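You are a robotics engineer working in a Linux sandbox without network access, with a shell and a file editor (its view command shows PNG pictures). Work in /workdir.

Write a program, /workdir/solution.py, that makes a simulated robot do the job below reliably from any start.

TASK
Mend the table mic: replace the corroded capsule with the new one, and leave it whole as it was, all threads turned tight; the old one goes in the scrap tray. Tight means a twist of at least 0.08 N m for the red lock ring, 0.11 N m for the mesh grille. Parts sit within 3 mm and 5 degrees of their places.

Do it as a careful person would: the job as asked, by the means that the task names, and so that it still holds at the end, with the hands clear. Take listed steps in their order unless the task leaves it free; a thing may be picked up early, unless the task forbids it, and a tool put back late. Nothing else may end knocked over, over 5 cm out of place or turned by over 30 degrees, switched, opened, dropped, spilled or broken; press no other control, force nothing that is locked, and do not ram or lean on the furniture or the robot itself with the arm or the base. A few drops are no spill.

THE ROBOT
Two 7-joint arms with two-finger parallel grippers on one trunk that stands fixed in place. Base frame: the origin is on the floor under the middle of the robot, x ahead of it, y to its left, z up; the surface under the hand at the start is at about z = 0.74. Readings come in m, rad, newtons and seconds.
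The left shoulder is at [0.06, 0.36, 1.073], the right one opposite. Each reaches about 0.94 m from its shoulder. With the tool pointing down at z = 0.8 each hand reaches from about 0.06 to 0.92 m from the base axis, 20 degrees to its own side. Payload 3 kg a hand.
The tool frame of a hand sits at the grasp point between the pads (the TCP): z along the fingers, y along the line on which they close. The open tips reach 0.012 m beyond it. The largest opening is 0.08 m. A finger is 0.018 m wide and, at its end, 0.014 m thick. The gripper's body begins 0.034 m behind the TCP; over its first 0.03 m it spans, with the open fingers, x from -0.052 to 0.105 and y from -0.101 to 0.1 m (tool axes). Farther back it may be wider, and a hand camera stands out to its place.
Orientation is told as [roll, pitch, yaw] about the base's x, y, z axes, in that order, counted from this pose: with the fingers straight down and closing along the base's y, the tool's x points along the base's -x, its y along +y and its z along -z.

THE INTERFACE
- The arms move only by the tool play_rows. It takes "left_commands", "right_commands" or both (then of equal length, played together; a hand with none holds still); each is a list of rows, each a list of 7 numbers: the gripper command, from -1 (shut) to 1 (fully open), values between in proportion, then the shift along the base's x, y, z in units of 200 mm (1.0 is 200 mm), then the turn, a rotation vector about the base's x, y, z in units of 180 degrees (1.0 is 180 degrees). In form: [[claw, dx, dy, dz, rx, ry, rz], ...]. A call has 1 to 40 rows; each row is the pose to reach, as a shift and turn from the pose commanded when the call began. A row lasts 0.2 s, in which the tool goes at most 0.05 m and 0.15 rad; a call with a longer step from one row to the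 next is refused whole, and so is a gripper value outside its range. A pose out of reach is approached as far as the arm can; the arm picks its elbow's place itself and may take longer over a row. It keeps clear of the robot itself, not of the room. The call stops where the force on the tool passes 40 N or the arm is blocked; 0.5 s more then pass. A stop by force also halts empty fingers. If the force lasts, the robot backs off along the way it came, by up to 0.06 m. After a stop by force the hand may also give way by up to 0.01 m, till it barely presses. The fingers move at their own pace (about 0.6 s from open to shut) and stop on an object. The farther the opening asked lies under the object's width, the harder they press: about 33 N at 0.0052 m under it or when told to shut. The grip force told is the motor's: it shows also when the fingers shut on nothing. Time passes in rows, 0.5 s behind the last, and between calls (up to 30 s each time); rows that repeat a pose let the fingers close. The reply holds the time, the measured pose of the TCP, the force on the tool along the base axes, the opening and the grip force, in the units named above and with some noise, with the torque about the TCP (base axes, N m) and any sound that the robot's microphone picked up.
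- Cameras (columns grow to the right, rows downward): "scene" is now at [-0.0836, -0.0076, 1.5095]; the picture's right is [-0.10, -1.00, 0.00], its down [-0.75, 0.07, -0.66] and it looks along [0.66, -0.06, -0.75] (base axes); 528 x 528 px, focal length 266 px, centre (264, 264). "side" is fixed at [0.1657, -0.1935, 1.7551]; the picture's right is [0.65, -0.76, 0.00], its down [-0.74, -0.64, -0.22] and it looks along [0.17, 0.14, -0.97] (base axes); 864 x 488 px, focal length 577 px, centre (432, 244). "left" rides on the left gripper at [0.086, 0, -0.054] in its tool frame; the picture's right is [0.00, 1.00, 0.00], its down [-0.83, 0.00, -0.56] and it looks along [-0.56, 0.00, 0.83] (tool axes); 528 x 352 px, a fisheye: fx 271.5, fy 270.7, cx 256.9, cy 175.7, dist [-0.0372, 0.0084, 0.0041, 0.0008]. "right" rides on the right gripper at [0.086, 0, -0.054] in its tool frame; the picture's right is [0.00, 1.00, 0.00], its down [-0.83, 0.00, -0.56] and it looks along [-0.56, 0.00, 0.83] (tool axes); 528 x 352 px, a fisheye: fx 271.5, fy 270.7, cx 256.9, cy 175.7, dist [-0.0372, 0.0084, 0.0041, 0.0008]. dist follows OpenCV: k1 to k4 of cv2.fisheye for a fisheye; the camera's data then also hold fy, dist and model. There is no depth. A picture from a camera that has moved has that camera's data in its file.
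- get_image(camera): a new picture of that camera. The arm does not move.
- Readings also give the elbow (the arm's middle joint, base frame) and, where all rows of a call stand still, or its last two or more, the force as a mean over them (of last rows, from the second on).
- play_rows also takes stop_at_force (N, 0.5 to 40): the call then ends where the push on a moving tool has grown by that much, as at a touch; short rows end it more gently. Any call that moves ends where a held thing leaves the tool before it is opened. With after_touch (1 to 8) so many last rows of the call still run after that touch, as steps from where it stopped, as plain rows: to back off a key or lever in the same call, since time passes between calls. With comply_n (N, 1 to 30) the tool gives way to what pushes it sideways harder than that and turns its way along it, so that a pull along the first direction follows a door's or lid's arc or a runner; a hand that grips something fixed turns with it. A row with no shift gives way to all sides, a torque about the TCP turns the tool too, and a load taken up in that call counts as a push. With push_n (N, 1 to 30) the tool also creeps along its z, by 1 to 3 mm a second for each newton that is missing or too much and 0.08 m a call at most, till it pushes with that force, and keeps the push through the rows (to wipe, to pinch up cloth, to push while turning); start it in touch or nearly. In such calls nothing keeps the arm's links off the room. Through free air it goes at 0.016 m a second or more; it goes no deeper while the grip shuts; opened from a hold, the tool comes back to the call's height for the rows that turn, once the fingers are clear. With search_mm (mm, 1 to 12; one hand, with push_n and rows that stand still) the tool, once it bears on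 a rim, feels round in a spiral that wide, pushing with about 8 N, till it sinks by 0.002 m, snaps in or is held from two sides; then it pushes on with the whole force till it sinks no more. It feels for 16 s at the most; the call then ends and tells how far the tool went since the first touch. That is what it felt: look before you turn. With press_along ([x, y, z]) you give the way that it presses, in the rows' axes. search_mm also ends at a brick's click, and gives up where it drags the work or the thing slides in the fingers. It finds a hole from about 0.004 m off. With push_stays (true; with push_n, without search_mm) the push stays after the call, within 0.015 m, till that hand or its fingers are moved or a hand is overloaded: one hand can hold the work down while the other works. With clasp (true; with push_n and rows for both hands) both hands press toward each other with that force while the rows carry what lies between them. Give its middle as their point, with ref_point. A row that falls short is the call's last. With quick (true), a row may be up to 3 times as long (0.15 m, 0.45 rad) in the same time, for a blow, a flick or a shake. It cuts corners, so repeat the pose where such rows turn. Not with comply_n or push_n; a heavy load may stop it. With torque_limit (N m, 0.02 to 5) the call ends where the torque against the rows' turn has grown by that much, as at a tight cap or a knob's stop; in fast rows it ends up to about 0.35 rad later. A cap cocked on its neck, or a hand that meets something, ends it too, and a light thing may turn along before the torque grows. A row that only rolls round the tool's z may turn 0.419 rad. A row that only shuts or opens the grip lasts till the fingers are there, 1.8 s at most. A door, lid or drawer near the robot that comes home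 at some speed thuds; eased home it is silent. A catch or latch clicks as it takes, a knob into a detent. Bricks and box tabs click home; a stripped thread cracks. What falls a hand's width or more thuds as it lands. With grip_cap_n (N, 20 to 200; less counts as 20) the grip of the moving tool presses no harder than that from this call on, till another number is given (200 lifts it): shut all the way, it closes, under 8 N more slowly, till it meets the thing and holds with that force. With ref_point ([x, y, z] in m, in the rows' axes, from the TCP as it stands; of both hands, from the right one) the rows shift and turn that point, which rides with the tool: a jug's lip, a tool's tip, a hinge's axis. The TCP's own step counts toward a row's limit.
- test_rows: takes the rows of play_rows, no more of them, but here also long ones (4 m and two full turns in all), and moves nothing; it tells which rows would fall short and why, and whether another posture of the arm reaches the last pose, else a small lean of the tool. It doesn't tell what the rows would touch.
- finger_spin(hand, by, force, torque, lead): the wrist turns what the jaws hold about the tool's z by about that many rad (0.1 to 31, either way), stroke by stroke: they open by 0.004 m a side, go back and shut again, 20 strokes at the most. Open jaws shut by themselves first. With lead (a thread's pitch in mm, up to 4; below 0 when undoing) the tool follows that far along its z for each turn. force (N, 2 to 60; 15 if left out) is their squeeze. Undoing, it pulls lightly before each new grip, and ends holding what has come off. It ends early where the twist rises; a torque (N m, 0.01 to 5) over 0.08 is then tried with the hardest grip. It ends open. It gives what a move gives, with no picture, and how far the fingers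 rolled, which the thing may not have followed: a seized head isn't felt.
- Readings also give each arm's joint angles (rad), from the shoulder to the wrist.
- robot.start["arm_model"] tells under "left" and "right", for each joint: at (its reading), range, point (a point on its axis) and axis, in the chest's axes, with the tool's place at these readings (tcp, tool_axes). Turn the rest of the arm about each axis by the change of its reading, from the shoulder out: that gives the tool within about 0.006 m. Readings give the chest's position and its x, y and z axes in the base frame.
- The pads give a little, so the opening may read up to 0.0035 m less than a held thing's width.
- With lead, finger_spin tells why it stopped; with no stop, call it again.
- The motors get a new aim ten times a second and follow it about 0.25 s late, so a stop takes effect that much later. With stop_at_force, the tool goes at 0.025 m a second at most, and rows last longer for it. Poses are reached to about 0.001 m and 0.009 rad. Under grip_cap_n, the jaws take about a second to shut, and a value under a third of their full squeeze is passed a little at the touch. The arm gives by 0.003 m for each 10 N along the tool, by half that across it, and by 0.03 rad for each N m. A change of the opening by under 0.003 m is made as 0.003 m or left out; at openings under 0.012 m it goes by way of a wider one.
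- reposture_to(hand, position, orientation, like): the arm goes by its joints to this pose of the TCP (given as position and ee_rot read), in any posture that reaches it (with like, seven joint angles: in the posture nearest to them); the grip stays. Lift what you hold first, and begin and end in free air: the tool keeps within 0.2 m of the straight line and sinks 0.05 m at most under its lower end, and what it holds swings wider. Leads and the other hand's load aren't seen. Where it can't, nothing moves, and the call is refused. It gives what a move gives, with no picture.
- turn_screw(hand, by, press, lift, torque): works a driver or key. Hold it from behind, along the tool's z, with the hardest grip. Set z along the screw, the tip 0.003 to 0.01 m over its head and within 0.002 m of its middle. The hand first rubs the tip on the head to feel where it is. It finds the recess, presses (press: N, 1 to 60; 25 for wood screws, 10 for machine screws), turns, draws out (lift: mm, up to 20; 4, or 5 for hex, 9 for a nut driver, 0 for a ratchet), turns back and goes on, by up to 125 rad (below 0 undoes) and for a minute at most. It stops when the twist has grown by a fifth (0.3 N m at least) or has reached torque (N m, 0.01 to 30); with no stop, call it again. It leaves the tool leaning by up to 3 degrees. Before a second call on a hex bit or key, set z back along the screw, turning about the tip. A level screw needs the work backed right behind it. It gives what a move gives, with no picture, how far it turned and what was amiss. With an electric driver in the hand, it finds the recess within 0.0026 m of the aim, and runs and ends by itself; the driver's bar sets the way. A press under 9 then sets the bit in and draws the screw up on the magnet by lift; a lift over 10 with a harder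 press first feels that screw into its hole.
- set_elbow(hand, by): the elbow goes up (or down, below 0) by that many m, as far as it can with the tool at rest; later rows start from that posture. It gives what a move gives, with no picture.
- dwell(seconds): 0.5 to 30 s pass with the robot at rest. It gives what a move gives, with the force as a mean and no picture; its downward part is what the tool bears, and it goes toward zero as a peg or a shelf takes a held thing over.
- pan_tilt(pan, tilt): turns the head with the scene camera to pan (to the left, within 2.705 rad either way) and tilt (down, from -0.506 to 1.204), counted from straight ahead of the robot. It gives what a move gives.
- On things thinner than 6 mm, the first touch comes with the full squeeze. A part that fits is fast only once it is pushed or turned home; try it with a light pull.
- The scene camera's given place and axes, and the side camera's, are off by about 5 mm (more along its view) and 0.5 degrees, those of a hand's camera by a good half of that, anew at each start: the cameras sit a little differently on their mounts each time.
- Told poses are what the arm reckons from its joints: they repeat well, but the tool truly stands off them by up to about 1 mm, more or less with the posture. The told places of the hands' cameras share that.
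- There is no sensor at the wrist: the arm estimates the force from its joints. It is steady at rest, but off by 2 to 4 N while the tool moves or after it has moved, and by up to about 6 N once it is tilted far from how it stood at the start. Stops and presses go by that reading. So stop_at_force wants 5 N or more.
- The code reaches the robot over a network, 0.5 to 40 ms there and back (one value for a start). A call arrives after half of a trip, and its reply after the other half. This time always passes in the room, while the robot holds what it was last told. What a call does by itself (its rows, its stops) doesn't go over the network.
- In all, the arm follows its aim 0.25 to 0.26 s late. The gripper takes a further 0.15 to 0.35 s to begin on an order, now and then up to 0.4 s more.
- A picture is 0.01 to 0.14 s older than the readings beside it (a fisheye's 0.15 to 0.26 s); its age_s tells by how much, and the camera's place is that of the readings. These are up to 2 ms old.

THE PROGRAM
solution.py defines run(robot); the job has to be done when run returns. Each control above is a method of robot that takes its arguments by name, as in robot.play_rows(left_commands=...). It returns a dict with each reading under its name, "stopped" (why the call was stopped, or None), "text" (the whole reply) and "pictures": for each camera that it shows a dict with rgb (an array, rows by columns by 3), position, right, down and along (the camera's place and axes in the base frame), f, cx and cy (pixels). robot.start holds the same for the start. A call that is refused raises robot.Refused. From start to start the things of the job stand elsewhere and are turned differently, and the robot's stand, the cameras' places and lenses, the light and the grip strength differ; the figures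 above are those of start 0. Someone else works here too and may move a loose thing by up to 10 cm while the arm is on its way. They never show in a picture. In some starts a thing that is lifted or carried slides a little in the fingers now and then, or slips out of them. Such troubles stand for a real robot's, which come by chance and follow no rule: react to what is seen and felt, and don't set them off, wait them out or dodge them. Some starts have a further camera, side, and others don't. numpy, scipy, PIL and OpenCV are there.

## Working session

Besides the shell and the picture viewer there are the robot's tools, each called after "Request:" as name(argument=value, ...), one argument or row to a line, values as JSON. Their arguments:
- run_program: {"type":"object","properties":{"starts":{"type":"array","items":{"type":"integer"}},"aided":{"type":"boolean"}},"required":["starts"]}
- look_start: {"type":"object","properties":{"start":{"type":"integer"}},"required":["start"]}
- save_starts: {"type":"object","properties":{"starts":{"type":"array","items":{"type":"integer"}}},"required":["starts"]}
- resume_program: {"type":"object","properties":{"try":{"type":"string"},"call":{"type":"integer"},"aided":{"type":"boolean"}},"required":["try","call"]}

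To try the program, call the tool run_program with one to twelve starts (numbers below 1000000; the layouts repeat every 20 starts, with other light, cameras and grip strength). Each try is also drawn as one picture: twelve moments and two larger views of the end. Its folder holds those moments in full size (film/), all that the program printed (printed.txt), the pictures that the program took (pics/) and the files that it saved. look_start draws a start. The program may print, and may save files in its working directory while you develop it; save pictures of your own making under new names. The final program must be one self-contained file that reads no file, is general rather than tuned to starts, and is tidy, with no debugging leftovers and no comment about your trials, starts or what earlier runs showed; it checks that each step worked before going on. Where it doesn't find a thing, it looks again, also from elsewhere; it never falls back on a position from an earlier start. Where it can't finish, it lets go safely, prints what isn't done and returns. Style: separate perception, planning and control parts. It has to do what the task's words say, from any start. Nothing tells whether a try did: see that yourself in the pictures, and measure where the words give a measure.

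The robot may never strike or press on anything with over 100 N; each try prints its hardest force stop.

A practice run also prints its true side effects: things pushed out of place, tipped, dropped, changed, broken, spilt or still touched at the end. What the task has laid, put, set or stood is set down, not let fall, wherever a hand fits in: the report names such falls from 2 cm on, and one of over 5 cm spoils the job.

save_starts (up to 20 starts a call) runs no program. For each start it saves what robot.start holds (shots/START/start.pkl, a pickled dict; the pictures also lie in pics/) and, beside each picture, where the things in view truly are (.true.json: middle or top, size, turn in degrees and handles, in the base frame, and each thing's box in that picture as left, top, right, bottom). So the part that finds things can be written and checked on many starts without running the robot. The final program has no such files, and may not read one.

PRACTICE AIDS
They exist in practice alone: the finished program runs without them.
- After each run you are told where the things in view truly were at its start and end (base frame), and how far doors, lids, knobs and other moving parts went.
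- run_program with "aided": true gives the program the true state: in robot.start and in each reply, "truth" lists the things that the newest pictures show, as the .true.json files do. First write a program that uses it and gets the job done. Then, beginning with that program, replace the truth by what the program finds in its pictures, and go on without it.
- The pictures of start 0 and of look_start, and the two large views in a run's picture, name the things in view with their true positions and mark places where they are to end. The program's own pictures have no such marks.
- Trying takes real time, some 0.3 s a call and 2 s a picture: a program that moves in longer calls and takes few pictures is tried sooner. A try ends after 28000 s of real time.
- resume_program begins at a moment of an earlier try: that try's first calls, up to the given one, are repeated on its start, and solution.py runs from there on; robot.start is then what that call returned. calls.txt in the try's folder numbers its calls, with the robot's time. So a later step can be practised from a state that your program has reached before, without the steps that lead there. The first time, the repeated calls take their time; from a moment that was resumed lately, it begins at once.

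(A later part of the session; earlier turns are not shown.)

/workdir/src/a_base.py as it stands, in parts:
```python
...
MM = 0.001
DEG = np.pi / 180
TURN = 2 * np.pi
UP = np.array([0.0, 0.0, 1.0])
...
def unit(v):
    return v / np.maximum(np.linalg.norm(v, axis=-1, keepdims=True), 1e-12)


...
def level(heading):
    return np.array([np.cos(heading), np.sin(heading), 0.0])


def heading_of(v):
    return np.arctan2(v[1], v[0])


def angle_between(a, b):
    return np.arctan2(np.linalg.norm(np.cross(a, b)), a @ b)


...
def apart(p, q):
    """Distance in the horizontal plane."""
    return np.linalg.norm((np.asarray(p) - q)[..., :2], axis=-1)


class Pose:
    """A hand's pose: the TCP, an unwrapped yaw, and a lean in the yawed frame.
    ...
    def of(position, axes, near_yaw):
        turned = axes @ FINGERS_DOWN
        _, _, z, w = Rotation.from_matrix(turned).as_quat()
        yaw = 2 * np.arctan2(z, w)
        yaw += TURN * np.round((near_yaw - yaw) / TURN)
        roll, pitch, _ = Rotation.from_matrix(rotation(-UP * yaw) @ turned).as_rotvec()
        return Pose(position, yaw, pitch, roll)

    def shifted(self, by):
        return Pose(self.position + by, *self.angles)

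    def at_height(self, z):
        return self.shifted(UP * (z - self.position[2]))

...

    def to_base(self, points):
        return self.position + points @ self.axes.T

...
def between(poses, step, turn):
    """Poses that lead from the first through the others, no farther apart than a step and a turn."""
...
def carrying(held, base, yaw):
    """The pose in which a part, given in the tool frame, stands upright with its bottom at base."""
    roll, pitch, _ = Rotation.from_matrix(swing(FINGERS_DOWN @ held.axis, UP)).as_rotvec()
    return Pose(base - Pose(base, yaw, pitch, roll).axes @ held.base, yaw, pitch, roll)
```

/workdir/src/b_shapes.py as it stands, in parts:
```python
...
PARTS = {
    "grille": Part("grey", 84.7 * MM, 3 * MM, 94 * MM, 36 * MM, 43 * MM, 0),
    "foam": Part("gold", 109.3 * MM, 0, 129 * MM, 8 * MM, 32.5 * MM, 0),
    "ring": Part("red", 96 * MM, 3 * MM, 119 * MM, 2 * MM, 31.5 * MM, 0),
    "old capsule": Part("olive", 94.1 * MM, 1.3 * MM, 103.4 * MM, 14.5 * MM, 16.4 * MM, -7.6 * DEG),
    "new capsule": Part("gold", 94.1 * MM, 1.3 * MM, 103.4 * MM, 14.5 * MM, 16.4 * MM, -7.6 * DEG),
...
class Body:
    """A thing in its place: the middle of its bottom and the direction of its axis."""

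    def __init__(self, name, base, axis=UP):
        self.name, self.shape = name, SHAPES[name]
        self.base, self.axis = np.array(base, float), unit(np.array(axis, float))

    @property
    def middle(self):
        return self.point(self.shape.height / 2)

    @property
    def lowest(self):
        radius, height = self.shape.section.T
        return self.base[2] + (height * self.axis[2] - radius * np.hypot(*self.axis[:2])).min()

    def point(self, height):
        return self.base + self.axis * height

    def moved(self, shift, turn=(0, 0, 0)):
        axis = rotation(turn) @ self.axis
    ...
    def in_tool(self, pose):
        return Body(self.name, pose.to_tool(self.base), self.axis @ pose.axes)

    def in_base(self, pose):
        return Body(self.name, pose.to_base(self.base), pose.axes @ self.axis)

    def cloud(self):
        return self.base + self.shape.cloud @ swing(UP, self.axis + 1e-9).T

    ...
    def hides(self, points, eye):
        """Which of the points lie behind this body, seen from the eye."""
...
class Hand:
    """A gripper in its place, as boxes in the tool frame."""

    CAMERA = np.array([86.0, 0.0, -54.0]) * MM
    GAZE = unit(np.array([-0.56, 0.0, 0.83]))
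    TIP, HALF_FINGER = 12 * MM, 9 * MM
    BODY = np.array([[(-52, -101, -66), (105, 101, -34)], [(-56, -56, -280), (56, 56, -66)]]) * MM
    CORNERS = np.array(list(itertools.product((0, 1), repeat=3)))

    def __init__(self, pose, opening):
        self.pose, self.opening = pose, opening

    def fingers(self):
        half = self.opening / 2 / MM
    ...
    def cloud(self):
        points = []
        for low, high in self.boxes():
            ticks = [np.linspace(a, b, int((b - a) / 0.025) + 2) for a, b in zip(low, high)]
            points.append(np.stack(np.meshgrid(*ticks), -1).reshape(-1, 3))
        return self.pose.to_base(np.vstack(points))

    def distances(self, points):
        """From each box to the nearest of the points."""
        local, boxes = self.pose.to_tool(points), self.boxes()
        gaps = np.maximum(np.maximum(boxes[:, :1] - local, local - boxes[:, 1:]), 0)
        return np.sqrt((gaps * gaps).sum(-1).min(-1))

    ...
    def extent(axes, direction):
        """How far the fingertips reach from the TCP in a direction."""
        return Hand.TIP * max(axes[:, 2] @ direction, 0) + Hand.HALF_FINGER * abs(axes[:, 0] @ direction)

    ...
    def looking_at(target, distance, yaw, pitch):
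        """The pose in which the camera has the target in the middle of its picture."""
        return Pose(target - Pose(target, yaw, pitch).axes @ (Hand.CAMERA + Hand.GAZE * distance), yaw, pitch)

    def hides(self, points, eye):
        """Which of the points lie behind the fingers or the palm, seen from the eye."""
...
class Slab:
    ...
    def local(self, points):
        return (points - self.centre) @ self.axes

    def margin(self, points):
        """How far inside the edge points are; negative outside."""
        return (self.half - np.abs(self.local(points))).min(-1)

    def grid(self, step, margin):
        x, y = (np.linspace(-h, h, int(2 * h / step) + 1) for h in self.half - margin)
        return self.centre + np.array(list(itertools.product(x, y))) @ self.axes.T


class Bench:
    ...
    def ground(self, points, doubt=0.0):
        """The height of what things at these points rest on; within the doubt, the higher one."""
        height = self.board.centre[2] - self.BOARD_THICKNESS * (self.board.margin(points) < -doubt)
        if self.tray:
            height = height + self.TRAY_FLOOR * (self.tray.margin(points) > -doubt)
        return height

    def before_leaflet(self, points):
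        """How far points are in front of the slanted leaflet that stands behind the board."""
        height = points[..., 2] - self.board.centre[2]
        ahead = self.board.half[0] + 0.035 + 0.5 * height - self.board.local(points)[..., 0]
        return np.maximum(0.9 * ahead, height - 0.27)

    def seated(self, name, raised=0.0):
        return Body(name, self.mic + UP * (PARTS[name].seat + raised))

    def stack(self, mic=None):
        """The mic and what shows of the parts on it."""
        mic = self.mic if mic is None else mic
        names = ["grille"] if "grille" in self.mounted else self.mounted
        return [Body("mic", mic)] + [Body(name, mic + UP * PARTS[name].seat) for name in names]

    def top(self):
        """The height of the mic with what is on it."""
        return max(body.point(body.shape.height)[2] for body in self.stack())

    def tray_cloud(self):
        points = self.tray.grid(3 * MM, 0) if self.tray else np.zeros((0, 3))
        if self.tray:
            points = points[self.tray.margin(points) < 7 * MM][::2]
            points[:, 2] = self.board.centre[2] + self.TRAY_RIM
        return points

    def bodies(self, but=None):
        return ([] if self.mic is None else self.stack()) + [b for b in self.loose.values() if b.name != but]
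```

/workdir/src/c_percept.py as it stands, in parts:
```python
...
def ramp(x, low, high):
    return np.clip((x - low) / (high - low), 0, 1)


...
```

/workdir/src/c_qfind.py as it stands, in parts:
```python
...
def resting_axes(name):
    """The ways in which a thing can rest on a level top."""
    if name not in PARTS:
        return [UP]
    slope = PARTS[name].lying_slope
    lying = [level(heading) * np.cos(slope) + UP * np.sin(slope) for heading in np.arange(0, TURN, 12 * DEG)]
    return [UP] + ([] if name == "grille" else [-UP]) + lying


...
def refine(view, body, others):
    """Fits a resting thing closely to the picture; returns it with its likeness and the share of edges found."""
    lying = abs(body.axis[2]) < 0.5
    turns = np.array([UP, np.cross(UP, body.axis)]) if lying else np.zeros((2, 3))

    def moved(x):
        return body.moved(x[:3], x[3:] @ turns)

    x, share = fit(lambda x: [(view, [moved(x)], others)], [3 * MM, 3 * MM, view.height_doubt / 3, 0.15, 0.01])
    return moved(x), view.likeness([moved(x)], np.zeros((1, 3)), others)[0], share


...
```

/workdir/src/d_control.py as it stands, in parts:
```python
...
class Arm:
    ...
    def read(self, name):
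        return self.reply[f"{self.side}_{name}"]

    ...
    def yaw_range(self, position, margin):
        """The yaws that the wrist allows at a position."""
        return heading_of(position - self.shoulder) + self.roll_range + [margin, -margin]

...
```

```bash
cd /workdir; grep -v "truth" runs/011_start2/log.txt | cut -c1-200 | head -40; echo; grep -v "truth table\|truth corr" runs/012_start2/log.txt | cut -c1-200 | tail -60; cat runs/012_start2/printed.txt | tail -5 | cut -c1-400
```

```text
grip 316.8 r [0.321, -0.1462, 0.8589] [129.7  -0.1   0.3] F [-1.25, 0.23, -0.78] T [-0.14, -0.1, 0.01] w 0.044 0.1 
roll 317.7 r [0.322, -0.1448, 0.859] [170.4  -0.2   0.3] F [0.3, 0.8, -0.1] T [-0.13, 0.11, -0.13] w 0.044 0.1 
grip 319.5 r [0.322, -0.1449, 0.859] [169.9  -0.2   0.3] F [-0.58, 0.91, -1.04] T [-0.17, 0.07, -0.05] w 0.0315 36.2 
roll 321.4 r [0.3216, -0.1458, 0.859] [149.9  -0.2   0.3] F [-1.67, -2.84, -0.4] T [-0.22, -0.07, -0.11] w 0.0315 36.0 
   T ring: z0.854 y96.0 table: z0.8 y-89.0 corr: z0.862 y-88.0
roll 323.4 r [0.3212, -0.1462, 0.859] [129.9  -0.1   0.3] F [-2.75, -4.6, -1.51] T [0.0, 0.0, -0.05] w 0.0315 36.0 
   T ring: z0.854 y76.0 table: z0.801 y-89.0 corr: z0.862 y-88.0
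roll 325.3 r [0.3208, -0.1465, 0.8589] [110.1  -0.1   0.3] F [-3.76, -3.94, -0.46] T [-0.09, 0.17, 0.03] w 0.0315 36.2 
   T ring: z0.854 y56.0 table: z0.801 y-89.0 corr: z0.862 y-88.0
roll 327.2 r [0.3207, -0.1463, 0.859] [89.9  0.   0.4] F [-3.81, -5.69, 0.9] T [-0.02, 0.31, 0.0] w 0.0315 35.8 
   T ring: z0.854 y36.0 table: z0.801 y-88.0 corr: z0.862 y-88.0
roll 329.1 r [0.3204, -0.1465, 0.8588] [69.9 -0.1  0.4] F [-4.48, -3.93, -0.32] T [-0.16, 0.21, 0.06] w 0.0315 35.8 
   T ring: z0.854 y16.0 table: z0.801 y-87.0 corr: z0.862 y-87.0
roll 331.1 r [0.3207, -0.1463, 0.8587] [49.9 -0.2  0.4] F [-5.76, -2.98, -0.74] T [-0.05, 0.25, 0.07] w 0.0315 36.4 
   T ring: z0.854 y-4.0 table: z0.801 y-87.0 corr: z0.862 y-86.0
roll 333.0 r [0.3205, -0.1454, 0.8587] [30.1 -0.1  0.5] F [-4.14, -2.91, -0.25] T [-0.04, 0.21, 0.05] w 0.0315 36.1 
   T ring: z0.854 y-24.0 table: z0.801 y-87.0 corr: z0.862 y-86.0
roll 334.9 r [0.3201, -0.1449, 0.8588] [ 9.9 -0.1  0.6] F [-4.83, 0.73, -1.22] T [0.0, 0.04, -0.11] w 0.0315 35.9 
   T ring: z0.854 y-44.0 table: z0.8 y-87.0 corr: z0.862 y-86.0
roll 336.8 r [0.3212, -0.1446, 0.8585] [-10.2  -0.2   0.4] F [-3.34, 2.11, -1.13] T [-0.13, 0.08, -0.03] w 0.0315 36.2 
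   T ring: z0.854 y-64.0 table: z0.8 y-86.0 corr: z0.862 y-85.0
grip 338.0 r [0.3215, -0.1449, 0.8587] [-10.2  -0.2   0.4] F [-1.83, 2.02, -2.6] T [-0.15, -0.01, -0.04] w 0.0435 0.0 
roll 340.2 r [0.3213, -0.145, 0.8587] [170.2  -0.3   0.2] F [-1.9, 1.5, -1.8] T [-0.23, -0.06, -0.07] w 0.0435 0.1 
grip 341.5 r [0.322, -0.1449, 0.8588] [170.2  -0.3   0.2] F [0.31, 2.26, -1.59] T [-0.36, 0.12, -0.02] w 0.0315 36.1 
roll 343.4 r [0.3222, -0.1446, 0.8587] [149.8  -0.3   0.3] F [-0.13, 6.63, -1.43] T [-0.28, 0.08, 0.0] w 0.0315 35.9 
   T ring: z0.854 y-84.0 table: z0.801 y-86.0 corr: z0.862 y-84.0
roll 345.3 r [0.3222, -0.1446, 0.8589] [129.9  -0.4   0.3] F [2.38, 4.81, -1.53] T [-0.23, 0.06, 0.06] w 0.0315 35.9 
   T ring: z0.854 y-104.0 table: z0.801 y-86.0 corr: z0.862 y-84.0
roll 347.2 r [0.3226, -0.1446, 0.8589] [109.9  -0.5   0.3] F [2.84, 4.96, -1.52] T [-0.17, 0.2, -0.07] w 0.0315 35.9 
   T ring: z0.854 y-124.0 table: z0.801 y-86.0 corr: z0.862 y-84.0
roll 349.2 r [0.3236, -0.1451, 0.8588] [89.9 -0.3  0.6] F [3.79, 2.36, -1.22] T [-0.27, 0.19, 0.04] w 0.0315 36.8 
   T ring: z0.853 y-144.0 table: z0.801 y-87.0 corr: z0.862 y-85.0
roll 351.1 r [0.3233, -0.1454, 0.8591] [69.7 -0.3  0.5] F [4.27, 1.65, -1.89] T [-0.16, 0.12, 0.01] w 0.0315 36.3 
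   T ring: z0.854 y-164.0 table: z0.801 y-87.0 corr: z0.862 y-85.0
roll 353.0 r [0.3229, -0.1459, 0.859] [49.8 -0.2  0.5] F [2.66, -0.36, -1.22] T [-0.02, 0.07, -0.1] w 0.0315 35.8 
   T ring: z0.854 y176.0 table: z0.801 y-88.0 corr: z0.862 y-86.0
roll 354.9 r [0.323, -0.146, 0.859] [29.8 -0.4  0.5] F [3.39, -1.16, -0.65] T [-0.28, 0.07, -0.1] w 0.0315 35.8 
   T ring: z0.854 y156.0 table: z0.801 y-88.0 corr: z0.862 y-86.0
roll 356.9 r [0.3228, -0.1463, 0.8589] [10.2 -0.4  0.5] F [2.21, -3.8, -1.82] T [-0.04, 0.08, -0.12] w 0.0315 35.6 
   T ring: z0.854 y137.0 table: z0.801 y-89.0 corr: z0.862 y-87.0

   T grille: z0.868 y-104.0 table: z0.8 y-103.0
roll 51.4 r [0.3205, -0.1441, 0.8825] [89.4 -0.1 -0.3] F [2.8, 1.13, 2.79] T [-0.13, -0.03, 0.81] w 0.0423 32.5 
   cmd 88.0
   T grille: z0.868 y-105.0 table: z0.8 y-105.0
roll 52.9 r [0.3203, -0.1443, 0.8825] [87.3 -0.1 -0.3] F [0.72, 2.45, 1.83] T [-0.3, -0.17, 0.69] w 0.0423 31.9 
   cmd 86.0
   T grille: z0.868 y-106.0 table: z0.8 y-106.0
roll 54.4 r [0.3205, -0.1443, 0.8825] [85.3 -0.1 -0.3] F [-0.19, 1.62, 4.51] T [-0.07, 0.1, 0.68] w 0.0423 32.4 
   cmd 84.0
   T grille: z0.868 y-108.0 table: z0.8 y-108.0
grip 55.8 r [0.3205, -0.1444, 0.8825] [85.4  0.  -0.3] F [-0.37, 0.75, -0.51] T [-0.08, 0.05, 0.06] w 0.0563 0.1 
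move 56.9 r [0.3198, -0.1449, 0.8834] [84.  -0.1  0.1] F [-1.34, 1.32, -2.11] T [-0.17, -0.03, 0.01] w 0.0563 0.0 
released

   T grille: z0.868 y-108.0 table: z0.8 y-108.0
grip 58.9 r [0.3206, -0.145, 0.8835] [84.  -0.2  0.1] F [2.37, 0.94, 0.0] T [-0.22, 0.18, 0.14] w 0.0425 36.2 
dz 0.006
move 61.4 r [0.3206, -0.1448, 0.8834] [84.1 -0.2  0. ] F [-0.51, -3.06, 17.22] T [-0.28, 0.27, 0.18] w 0.0425 36.4 
roll 62.7 r [0.3206, -0.1448, 0.8834] [83.9 -0.2  0. ] F [-0.31, -3.71, 17.35] T [-0.27, 0.25, 0.52] w 0.0425 35.8 
   cmd 83.0
   T grille: z0.868 y-108.0 table: z0.8 y-108.0
roll 64.0 r [0.3206, -0.1446, 0.8833] [83.3 -0.3 -0.3] F [0.04, -4.32, 15.72] T [-0.22, 0.12, 0.83] w 0.0425 35.7 
   cmd 82.0
   T grille: z0.868 y-108.0 table: z0.8 y-108.0
roll 65.3 r [0.3206, -0.1442, 0.8832] [82.4  0.  -0.4] F [-0.11, -3.85, 15.11] T [-0.33, 0.15, 0.83] w 0.0425 35.8 
   cmd 81.0
   T grille: z0.868 y-109.0 table: z0.8 y-109.0
roll 66.7 r [0.3206, -0.1443, 0.8831] [81.8 -0.1 -0.2] F [0.09, -1.4, 14.13] T [-0.28, 0.08, 0.89] w 0.0428 35.9 
   cmd 80.0
   T grille: z0.868 y-109.0 table: z0.8 y-109.0
roll 68.0 r [0.3207, -0.1441, 0.8829] [80.6 -0.2 -0.2] F [0.52, -0.41, 13.84] T [-0.3, 0.07, 0.84] w 0.043 36.2 
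   cmd 79.0
   T grille: z0.868 y-109.0 table: z0.8 y-109.0
roll 69.3 r [0.3208, -0.1441, 0.8827] [79.5 -0.2 -0.1] F [-0.25, -1.44, 12.68] T [-0.24, -0.01, 0.86] w 0.043 35.7 
   cmd 78.0
   T grille: z0.868 y-109.0 table: z0.8 y-109.0
roll 70.8 r [0.3209, -0.1436, 0.8824] [77.4 -0.3 -0.3] F [-1.27, -0.91, 13.62] T [-0.23, -0.07, 0.88] w 0.0432 35.9 
   cmd 76.0
   T grille: z0.868 y-109.0 table: z0.8 y-109.0
roll 72.4 r [0.3211, -0.1433, 0.8822] [75.5  0.2 -0.2] F [-0.37, -0.3, 10.45] T [-0.26, -0.14, 0.86] w 0.0432 36.2 
   cmd 74.0
   T grille: z0.868 y-109.0 table: z0.8 y-109.0
roll 73.9 r [0.3214, -0.1431, 0.8821] [73.6  0.2 -0.5] F [0.84, 4.2, 11.03] T [-0.42, -0.01, 0.87] w 0.0435 35.5 
   cmd 72.0
   T grille: z0.868 y-110.0 table: z0.8 y-109.0
roll 75.4 r [0.3219, -0.1426, 0.8821] [71.1  0.  -0.4] F [4.28, 3.24, 11.09] T [-0.27, -0.09, 0.65] w 0.0435 35.8 
   cmd 70.0
   T grille: z0.868 y-110.0 table: z0.8 y-110.0
roll 76.9 r [0.3222, -0.1426, 0.882] [69.   0.2 -0.4] F [4.44, 2.95, 9.36] T [-0.37, -0.07, 0.64] w 0.0435 36.3 
   cmd 68.0
   T grille: z0.868 y-110.0 table: z0.8 y-110.0
roll 78.5 r [0.3227, -0.1433, 0.8822] [66.5  0.  -0.3] F [6.57, 3.94, 9.18] T [-0.52, -0.05, 0.42] w 0.0435 36.2 
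   cmd 66.0
   T grille: z0.868 y-112.0 table: z0.801 y-112.0
grip 80.4 r [0.3228, -0.1433, 0.8821] [66.5  0.  -0.3] F [-0.77, 1.9, -1.95] T [-0.19, 0.02, 0.06] w 0.0565 0.1 
move 81.5 r [0.3197, -0.1452, 0.8831] [66.   0.  -0.3] F [-1.11, 1.39, -0.16] T [-0.17, -0.01, 0.11] w 0.0565 0.1 
released

   T grille: z0.868 y-112.0 table: z0.8 y-112.0
grip 83.0 r [0.3208, -0.1457, 0.8832] [65.9 -0.2  0.2] F [0.59, 0.71, -0.28] T [-0.17, -0.1, 0.07] w 0.0435 36.6 
```

```bash
cd /workdir; cat > src/c_rplan.py <<'EOF'
# ======================================================================================
# Planning
# ======================================================================================

Plan = namedtuple("Plan", ["arm", "poses", "opening"])

HOVER = 55 * MM  # how far the hand stands back from a thing while it looks at it
LEEWAY = 15 * MM  # how much wider than a thing the fingers open


def strain(arm, pose):
    """How awkward a pose is for an arm: about 0 when it is easy, 1 at the end of its reach."""
    upper_arm, forearm_length, wrist_offset, hand_length = 0.327, 0.393, 0.088, 0.207
    x, _, z = pose.axes.T
    flange = pose.position - hand_length * z - arm.shoulder
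    back = -level(heading_of(flange))
    for _ in range(2):
        wrist = flange + wrist_offset * back
        span = np.linalg.norm(wrist)
        dip = np.arccos(np.clip((span ** 2 + forearm_length ** 2 - upper_arm ** 2) / (2 * span * forearm_length), 0, 1))
        below = unit(wrist * wrist[2] / span ** 2 - UP)
        forearm = np.cos(dip - 0.1) * wrist / span + np.sin(dip - 0.1) * below
        back = unit(z * (forearm @ z) - forearm)
    bend = z @ (np.cos(dip - 0.1) * below - np.sin(dip - 0.1) * wrist / span)
    roll = np.arctan2(np.cross(x, back) @ z, x @ back)
    roll += TURN * np.round((pose.yaw - heading_of(flange) - roll) / TURN)
    to_limit = min(roll - arm.roll_range[0], arm.roll_range[1] - roll)
    return max(abs(span - 0.46) / 0.25, 1 - bend / 0.5, 1.1 - to_limit)


def cheapest(rated):
    """The items of (cost, item) pairs, from the cheapest on."""
    return [item for _, item in sorted(rated, key=lambda pair: pair[0])]


def yaws(arm, position, step, through=0.0):
    """Evenly spaced yaws that the wrist allows at a position."""
    low, high = arm.yaw_range(position, 0.1)
    return through + step * np.arange(np.ceil((low - through) / step), (high - through) / step)


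def backed_off(pose, distance=HOVER):
    return pose.shifted(-distance * pose.axes[:, 2])


def grip_pose(body, yaw, pitch=0.0):
    """The pose that grips a part and leaves its lower end free."""
    axes = Pose(body.base, yaw, pitch).axes
    if abs(axes[:, 1] @ body.axis) > 0.7:
        return Pose(body.middle, yaw, pitch)
    if body.axis[2] < -0.5:
        return Pose(body.base + UP * (Hand.extent(axes, -UP) - 0.7 * body.shape.height), yaw, pitch)
    return Pose(body.point(PARTS[body.name].free + Hand.extent(axes, -body.axis)), yaw, pitch)


def gripped(body, pose):
    """How a part lies in the tool frame once the pads have centred it, and its width there."""
    held = body.in_tool(pose)
    by_its_ends = abs(held.axis[1]) > 0.7
    axis = unit(held.axis * ([0, 1, 0] if by_its_ends else [1, 0, 1]))
    width = body.shape.height if by_its_ends else PARTS[body.name].width
    return Body(body.name, held.middle * [1, 0, 1] - axis * body.shape.height / 2, axis), width


class Obstacles:
    """All that a hand has to keep clear of."""

    MARGINS = np.array([1.5, 1.5, 2, 2, 7, 10]) * MM
    GROUND_MARGINS = np.array([0.5, 0.5, 2, 2, 4, 10]) * MM
    TRUNK_FRONT = 0.14

    def __init__(self, bench, bodies, hands=()):
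        self.bench = bench
        self.things = np.vstack([body.cloud() for body in bodies] + [bench.tray_cloud(), np.zeros(3)])
        self.hands = np.vstack([hand.cloud() for hand in hands] + [np.zeros(3)])

    def clearance(self, pose, opening, held=None):
        """The least room left round a hand and its load; negative if there is too little."""
        hand = Hand(pose, opening)
        corners = hand.corners()
        if ((corners[..., 2] - self.bench.ground(corners, 8 * MM)).min(1) < self.GROUND_MARGINS).any():
            return -1.0
        gaps = [(hand.distances(self.things) - self.MARGINS).min(), hand.distances(self.hands).min() - 20 * MM,
                self.bench.before_leaflet(corners).min() - 10 * MM, corners[..., 0].min() - self.TRUNK_FRONT]
        if held:
            gaps.append(held.in_base(pose).distance(self.things).min() - 2 * MM)
        return min(gaps)

    def allow(self, poses, opening, held=None, room=0.0):
        path = poses[:1] + between(poses, 0.025, 0.2)
        return all(self.clearance(pose, opening, held) >= room for pose in path[::-1])


class Planner:
    """Proposes plans, best first: the poses of a step, from the one at which it begins."""

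    def __init__(self, bench, arms):
        self.bench, self.arms = bench, arms

    def safe_height(self, pose, held):
        """The height of the TCP at which hand and load pass over everything."""
        lowest = Hand(pose, Hand.WIDEST).corners()[..., 2].min()
        if held:
            lowest = min(lowest, held.in_base(pose).lowest)
        return pose.position[2] - lowest + self.bench.top() + 22 * MM

    def from_above(self, pose, held=None):
        return [pose.at_height(max(pose.position[2], self.safe_height(pose, held))), pose]

    def routes(self, arm, goal):
        """Ways to a goal: up, across and down."""
        start = arm.aim
        if start.is_near(goal, 15 * MM, 15 * DEG):
            yield [goal]
            return
        obstacles = Obstacles(self.bench, [], [other.hand for other in self.arms if other is not arm])
        room = min(0, obstacles.clearance(self.from_above(start, arm.held)[0], Hand.WIDEST) - 1 * MM)
        upright = [Pose(pose.position, pose.yaw) for pose in (start, goal)]
        for stops in ([start, goal], [start, *upright, goal]):
            height = max(self.safe_height(pose, arm.held) for pose in [start, *between(stops, 1, 0.2)])
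            route = [pose.at_height(max(height, pose.position[2])) for pose in stops]
            if obstacles.allow(route, Hand.WIDEST, room=room):
                yield route + [goal]

    def looks(self, arms, target, distance, yaw, pitch):
        """Poses for a picture of a place, as near to the wanted yaw and pitch as may be."""
        obstacles, rated = Obstacles(self.bench, self.bench.bodies()), []
        for arm, less in itertools.product(arms, np.arange(0, 1.01, 1 / 3)):
            for choice in yaws(arm, target, 20 * DEG, yaw):
                pose = Hand.looking_at(target, distance, choice, pitch * (1 - less))
                pose = self.from_above(pose)[0]
                effort = strain(arm, pose)
                if effort < 0.97:
                    rated.append((effort ** 4 + less + 2 * abs(choice - yaw), Plan(arm, [pose], Hand.WIDEST)))
        return (plan for plan in cheapest(rated) if obstacles.allow(plan.poses, plan.opening))

    def grasps(self, arms, body, obstacles, turns, pitches):
        """Grasps of a loose part at some pitches and, if it lies, at some turns from its heading."""
        rated = []
        for arm, pitch in itertools.product(arms, pitches):
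            choices = yaws(arm, body.middle, 15 * DEG) if body.stands else np.concatenate(
                [yaws(arm, body.middle, TURN, heading_of(body.axis) + turn) for turn in turns])
            for yaw in choices:
                pose = grip_pose(body, yaw, pitch)
                floor = self.bench.ground(Hand(pose, 0.05).corners()[:4], 8 * MM).max()
                pose = pose.at_height(max(pose.position[2], floor + Hand.extent(pose.axes, -UP) + 1 * MM))
                effort = max(strain(arm, pose), strain(arm, backed_off(pose)))
                if effort < 0.97 and not arm.aim.is_near(pose, 0, 0):
                    skew = 0 if body.stands else abs(np.sin(2 * (yaw - heading_of(body.axis))))
                    away = 0 if arm.aim.is_near(backed_off(pose), 15 * MM, 4 * DEG) else 0.25
                    cost = effort ** 4 + 1.5 * abs(pitch - pitches[0]) + skew + away + 0.05 * abs(yaw - arm.aim.yaw)
                    rated.append((cost + 0.3 * arms.index(arm), (arm, pose)))
        for leeway, room in ((LEEWAY, 4 * MM), (0.6 * LEEWAY, 0)):
            for arm, pose in cheapest(rated):
                across = abs(pose.axes[:, 1] @ body.axis)
                span = across * body.shape.height + np.sqrt(1 - across ** 2) * 2 * body.shape.radius
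                opening = min(span + leeway, Hand.WIDEST)
                if obstacles.allow([*self.from_above(backed_off(pose)), pose], opening, room=room) \
                        and obstacles.allow(self.from_above(pose), opening, room=room):
                    yield Plan(arm, [backed_off(pose), pose], opening)

    def grasps_to_carry(self, arms, body):
        turns = (np.arange(4)[:, None] * 90 + [0, -14, 14]).ravel() * DEG
        obstacles = Obstacles(self.bench, self.bench.bodies(but=body.name))
        return self.grasps(arms, body, obstacles, turns, np.array([0, 12, -12, 24, 34]) * DEG)

    def grasps_to_mount(self, arms, body):
        """Grasps from which the part can be put on the mic without being set down in between."""
        if body.axis[2] < -0.5:
            return
        pitches = np.array([0, 12, -12, 24] if body.stands else [34, 28, 22, 16]) * DEG
        obstacles = Obstacles(self.bench, self.bench.bodies(but=body.name))
        for plan in self.grasps(arms, body, obstacles, [0.0], pitches):
            if next(self.mountings(plan.arm, *gripped(body, plan.poses[-1])), None):
                yield plan

    def mountings(self, arm, held, width):
        """Ways to lower a held part onto the mic."""
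        bench, rated = self.bench, []
        seat = bench.seated(held.name).base
        for yaw in yaws(arm, seat, 15 * DEG):
            poses = [carrying(held, base, yaw) for base in (bench.hover_place(), seat)]
            effort = max(strain(arm, pose) for pose in poses)
            tilt = angle_between(poses[0].axes[:, 2], -UP)
            if effort < 0.95 and (tilt < 0.5 or arm.sign * poses[0].axes[1, 2] < -0.3):
                rated.append((effort ** 4 + 0.3 * abs(yaw + arm.sign * min(tilt * 1.4, 1.5)), poses))
        obstacles = Obstacles(bench, [bench.stack()[0]] + [b for b in bench.loose.values() if b.name != held.name])
        for hover, home in cheapest(rated):
            if obstacles.allow([hover, home, backed_off(home)], width + LEEWAY, room=-1.5 * MM):
                yield Plan(arm, [hover, home, backed_off(home)], None)

    def watchings(self, arm, plan):
        """Poses from which an arm sees the other one's mounting from the side."""
        bench, rated = self.bench, []
        hands = [Hand(pose, plan.arm.hand.opening) for pose in plan.poses]
        target = bench.hover_place() - UP * 25 * MM
        marks = bench.hover_place() + np.array([(0, 0, -12), *[15 * level(a) for a in range(6)]]) * MM
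        for yaw, pitch, distance in itertools.product(yaws(arm, target, 15 * DEG), (-42, -32, -20, -5),
                                                      (0.18, 0.21, 0.24, 0.27, 0.3)):
            if arm.sign * np.sin(yaw) < -0.3:
                pose = Hand.looking_at(target, distance, yaw, pitch * DEG)
                hidden = hands[0].hides(marks, pose.to_base(Hand.CAMERA)).mean()
                effort, across = strain(arm, pose), abs(np.sin(yaw - plan.poses[0].yaw))
                if effort < 0.95 and across > 0.4:
                    rated.append((effort ** 4 + hidden + 5 * distance / across + pitch / 200, pose))
        obstacles = Obstacles(bench, bench.bodies(), hands)
        return (Plan(arm, [pose], Hand.WIDEST) for pose in cheapest(rated)
                if obstacles.allow(self.from_above(pose), Hand.WIDEST, room=2 * MM))

    def settings_down(self, arm, spots, suits=lambda body: True):
        """Ways to set a held part down, as it was picked up, at one of some (cost, place) pairs."""
        bench, held, rated = self.bench, arm.held, []
        for cost, spot in spots:
            for yaw in yaws(arm, spot, 30 * DEG, bench.board.heading):
                pose = Pose(spot, yaw, *arm.held_lean)
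                body = held.in_base(pose)
                pose = pose.shifted((spot - body.middle) * [1, 1, 0] + UP * (bench.ground(spot) - body.lowest))
                effort = strain(arm, pose)
                if effort < 0.95:
                    rated.append((cost + effort ** 4 + 0.1 * abs(yaw - arm.aim.yaw), pose))
        obstacles, opening = Obstacles(bench, bench.bodies()), arm.held_width + LEEWAY
        for pose in cheapest(rated):
            poses = self.from_above(pose.shifted(UP * 2 * MM), held)
            if obstacles.allow(poses, opening, held, 5 * MM) and suits(held.in_base(pose)) \
                    and obstacles.allow([poses[1], backed_off(pose)], opening):
                yield Plan(arm, [poses[0], pose], None)

    def free_spots(self, name):
        """Places on the board, each with a cost for being in the way."""
        bench = self.bench
        spots = bench.board.grid(0.025, 0.045)
        cost = 2 * apart(spots, bench.mic) + 1.5 * ramp(bench.board.local(spots)[:, 0], 0.07, 0.16)
        things = [(body.middle, body.name in ("mic", "grille")) for body in [bench.stack()[0], *bench.loose.values()]]
        for place, tall in things + [(bench.tray.centre, False)]:
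            cost += ((0.15 if tall or name == "grille" else 0.085) / (apart(spots, place) + 1e-3)) ** 4
        cost += 10 * ramp(bench.tray.margin(spots), -0.05, -0.03)
        return [(cost[i], spots[i]) for i in np.argsort(cost)[:50]]


EOF
python3 - <<'EOF'
import re
p='/workdir/src/a_base.py'; s=open(p).read()
s=s.replace('''    def to_base(self, points):''','''    def is_near(self, other, distance, angle):
        return (np.linalg.norm(other.position - self.position) < distance
                and np.abs(other.angles - self.angles).max() < angle)

    def to_base(self, points):''')
open(p,'w').write(s)
p='/workdir/src/b_shapes.py'; s=open(p).read()
s=s.replace('''    @property
    def lowest(self):''','''    @property
    def stands(self):
        return abs(self.axis[2]) > 0.5

    @property
    def lowest(self):''')
s=s.replace("TIP, HALF_FINGER = 12 * MM, 9 * MM","TIP, HALF_FINGER, WIDEST = 12 * MM, 9 * MM, 80 * MM")
s=s.replace('''        return max(body.point(body.shape.height)[2] for body in self.stack())
''','''        return max(body.point(body.shape.height)[2] for body in self.stack(self.board.centre))

    def hover_place(self):
        """Where the bottom of a part waits over the mic."""
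        return np.r_[self.mic[:2], self.top() + 12 * MM]
''')
open(p,'w').write(s)
p='/workdir/src/c_qfind.py'; s=open(p).read()
s=s.replace("PARTS[name].lying_slope","PARTS[name].slope")
s=s.replace('''    lying = abs(body.axis[2]) < 0.5
    turns = np.array([UP, np.cross(UP, body.axis)]) if lying else np.zeros((2, 3))''','''    turns = np.zeros((2, 3)) if body.stands else np.array([UP, np.cross(UP, body.axis)])''')
open(p,'w').write(s)
p='/workdir/src/c_rplan.py'; s=open(p).read()
s=s.replace("if effort < 0.97 and not arm.aim.is_near(pose, 0, 0):","if effort < 0.97:")
open(p,'w').write(s)
EOF
cat shots/0/pics/000_scene.true.json | head -c 1500; ls shots/0 shots/0/pics
```

```text
{"time_s": 0.0, "things": [{"name": "new capsule", "centre": [0.346, -0.232, 0.76], "size": [0.023, 0.023, 0.036], "yaw": 147.0, "tilt": 98, "foot_top_z": [0.746, 0.773], "box": [317, 309, 326, 321]}, {"name": "mesh grille", "centre": [0.32, -0.145, 0.868], "size": [0.044, 0.044, 0.068], "yaw": -90.0, "tilt": 0, "foot_top_z": [0.834, 0.902], "box": [291, 294, 308, 319]}, {"name": "scrap tray", "top": [0.475, 0.185, 0.753], "size": [0.088, 0.068], "yaw": -90.0}, {"name": "microphone leaflet", "centre": [0.675, -0.025, 0.873], "size": [0.42, 0.193, 0.265], "yaw": -90.0, "tilt": 0, "foot_top_z": [0.74, 1.005], "box": [183, 180, 307, 272]}, {"name": "table mic", "centre": [0.32, -0.145, 0.8], "size": [0.11, 0.11, 0.103], "yaw": -90.0, "tilt": 0, "foot_top_z": [0.749, 0.852], "box": [278, 310, 313, 343]}, {"name": "blue project board", "centre": [0.38, -0.025, 0.75], "size": [0.58, 0.31, 0.02], "yaw": -90.0, "tilt": 0, "foot_top_z": [0.74, 0.759], "box": [156, 270, 358, 371]}, {"name": "scrap tray", "centre": [0.475, 0.185, 0.76], "size": [0.1, 0.08, 0.022], "yaw": -90.0, "tilt": 0, "foot_top_z":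 [0.749, 0.771], "box": [174, 280, 207, 304]}]}shots/0:
pics
start.pkl

shots/0/pics:
000_left.json
000_left.png
000_left.true.json
000_right.json
000_right.png
000_right.true.json
000_scene.json
000_scene.png
000_scene.true.json
000_side.json
000_side.png
000_side.true.json
```

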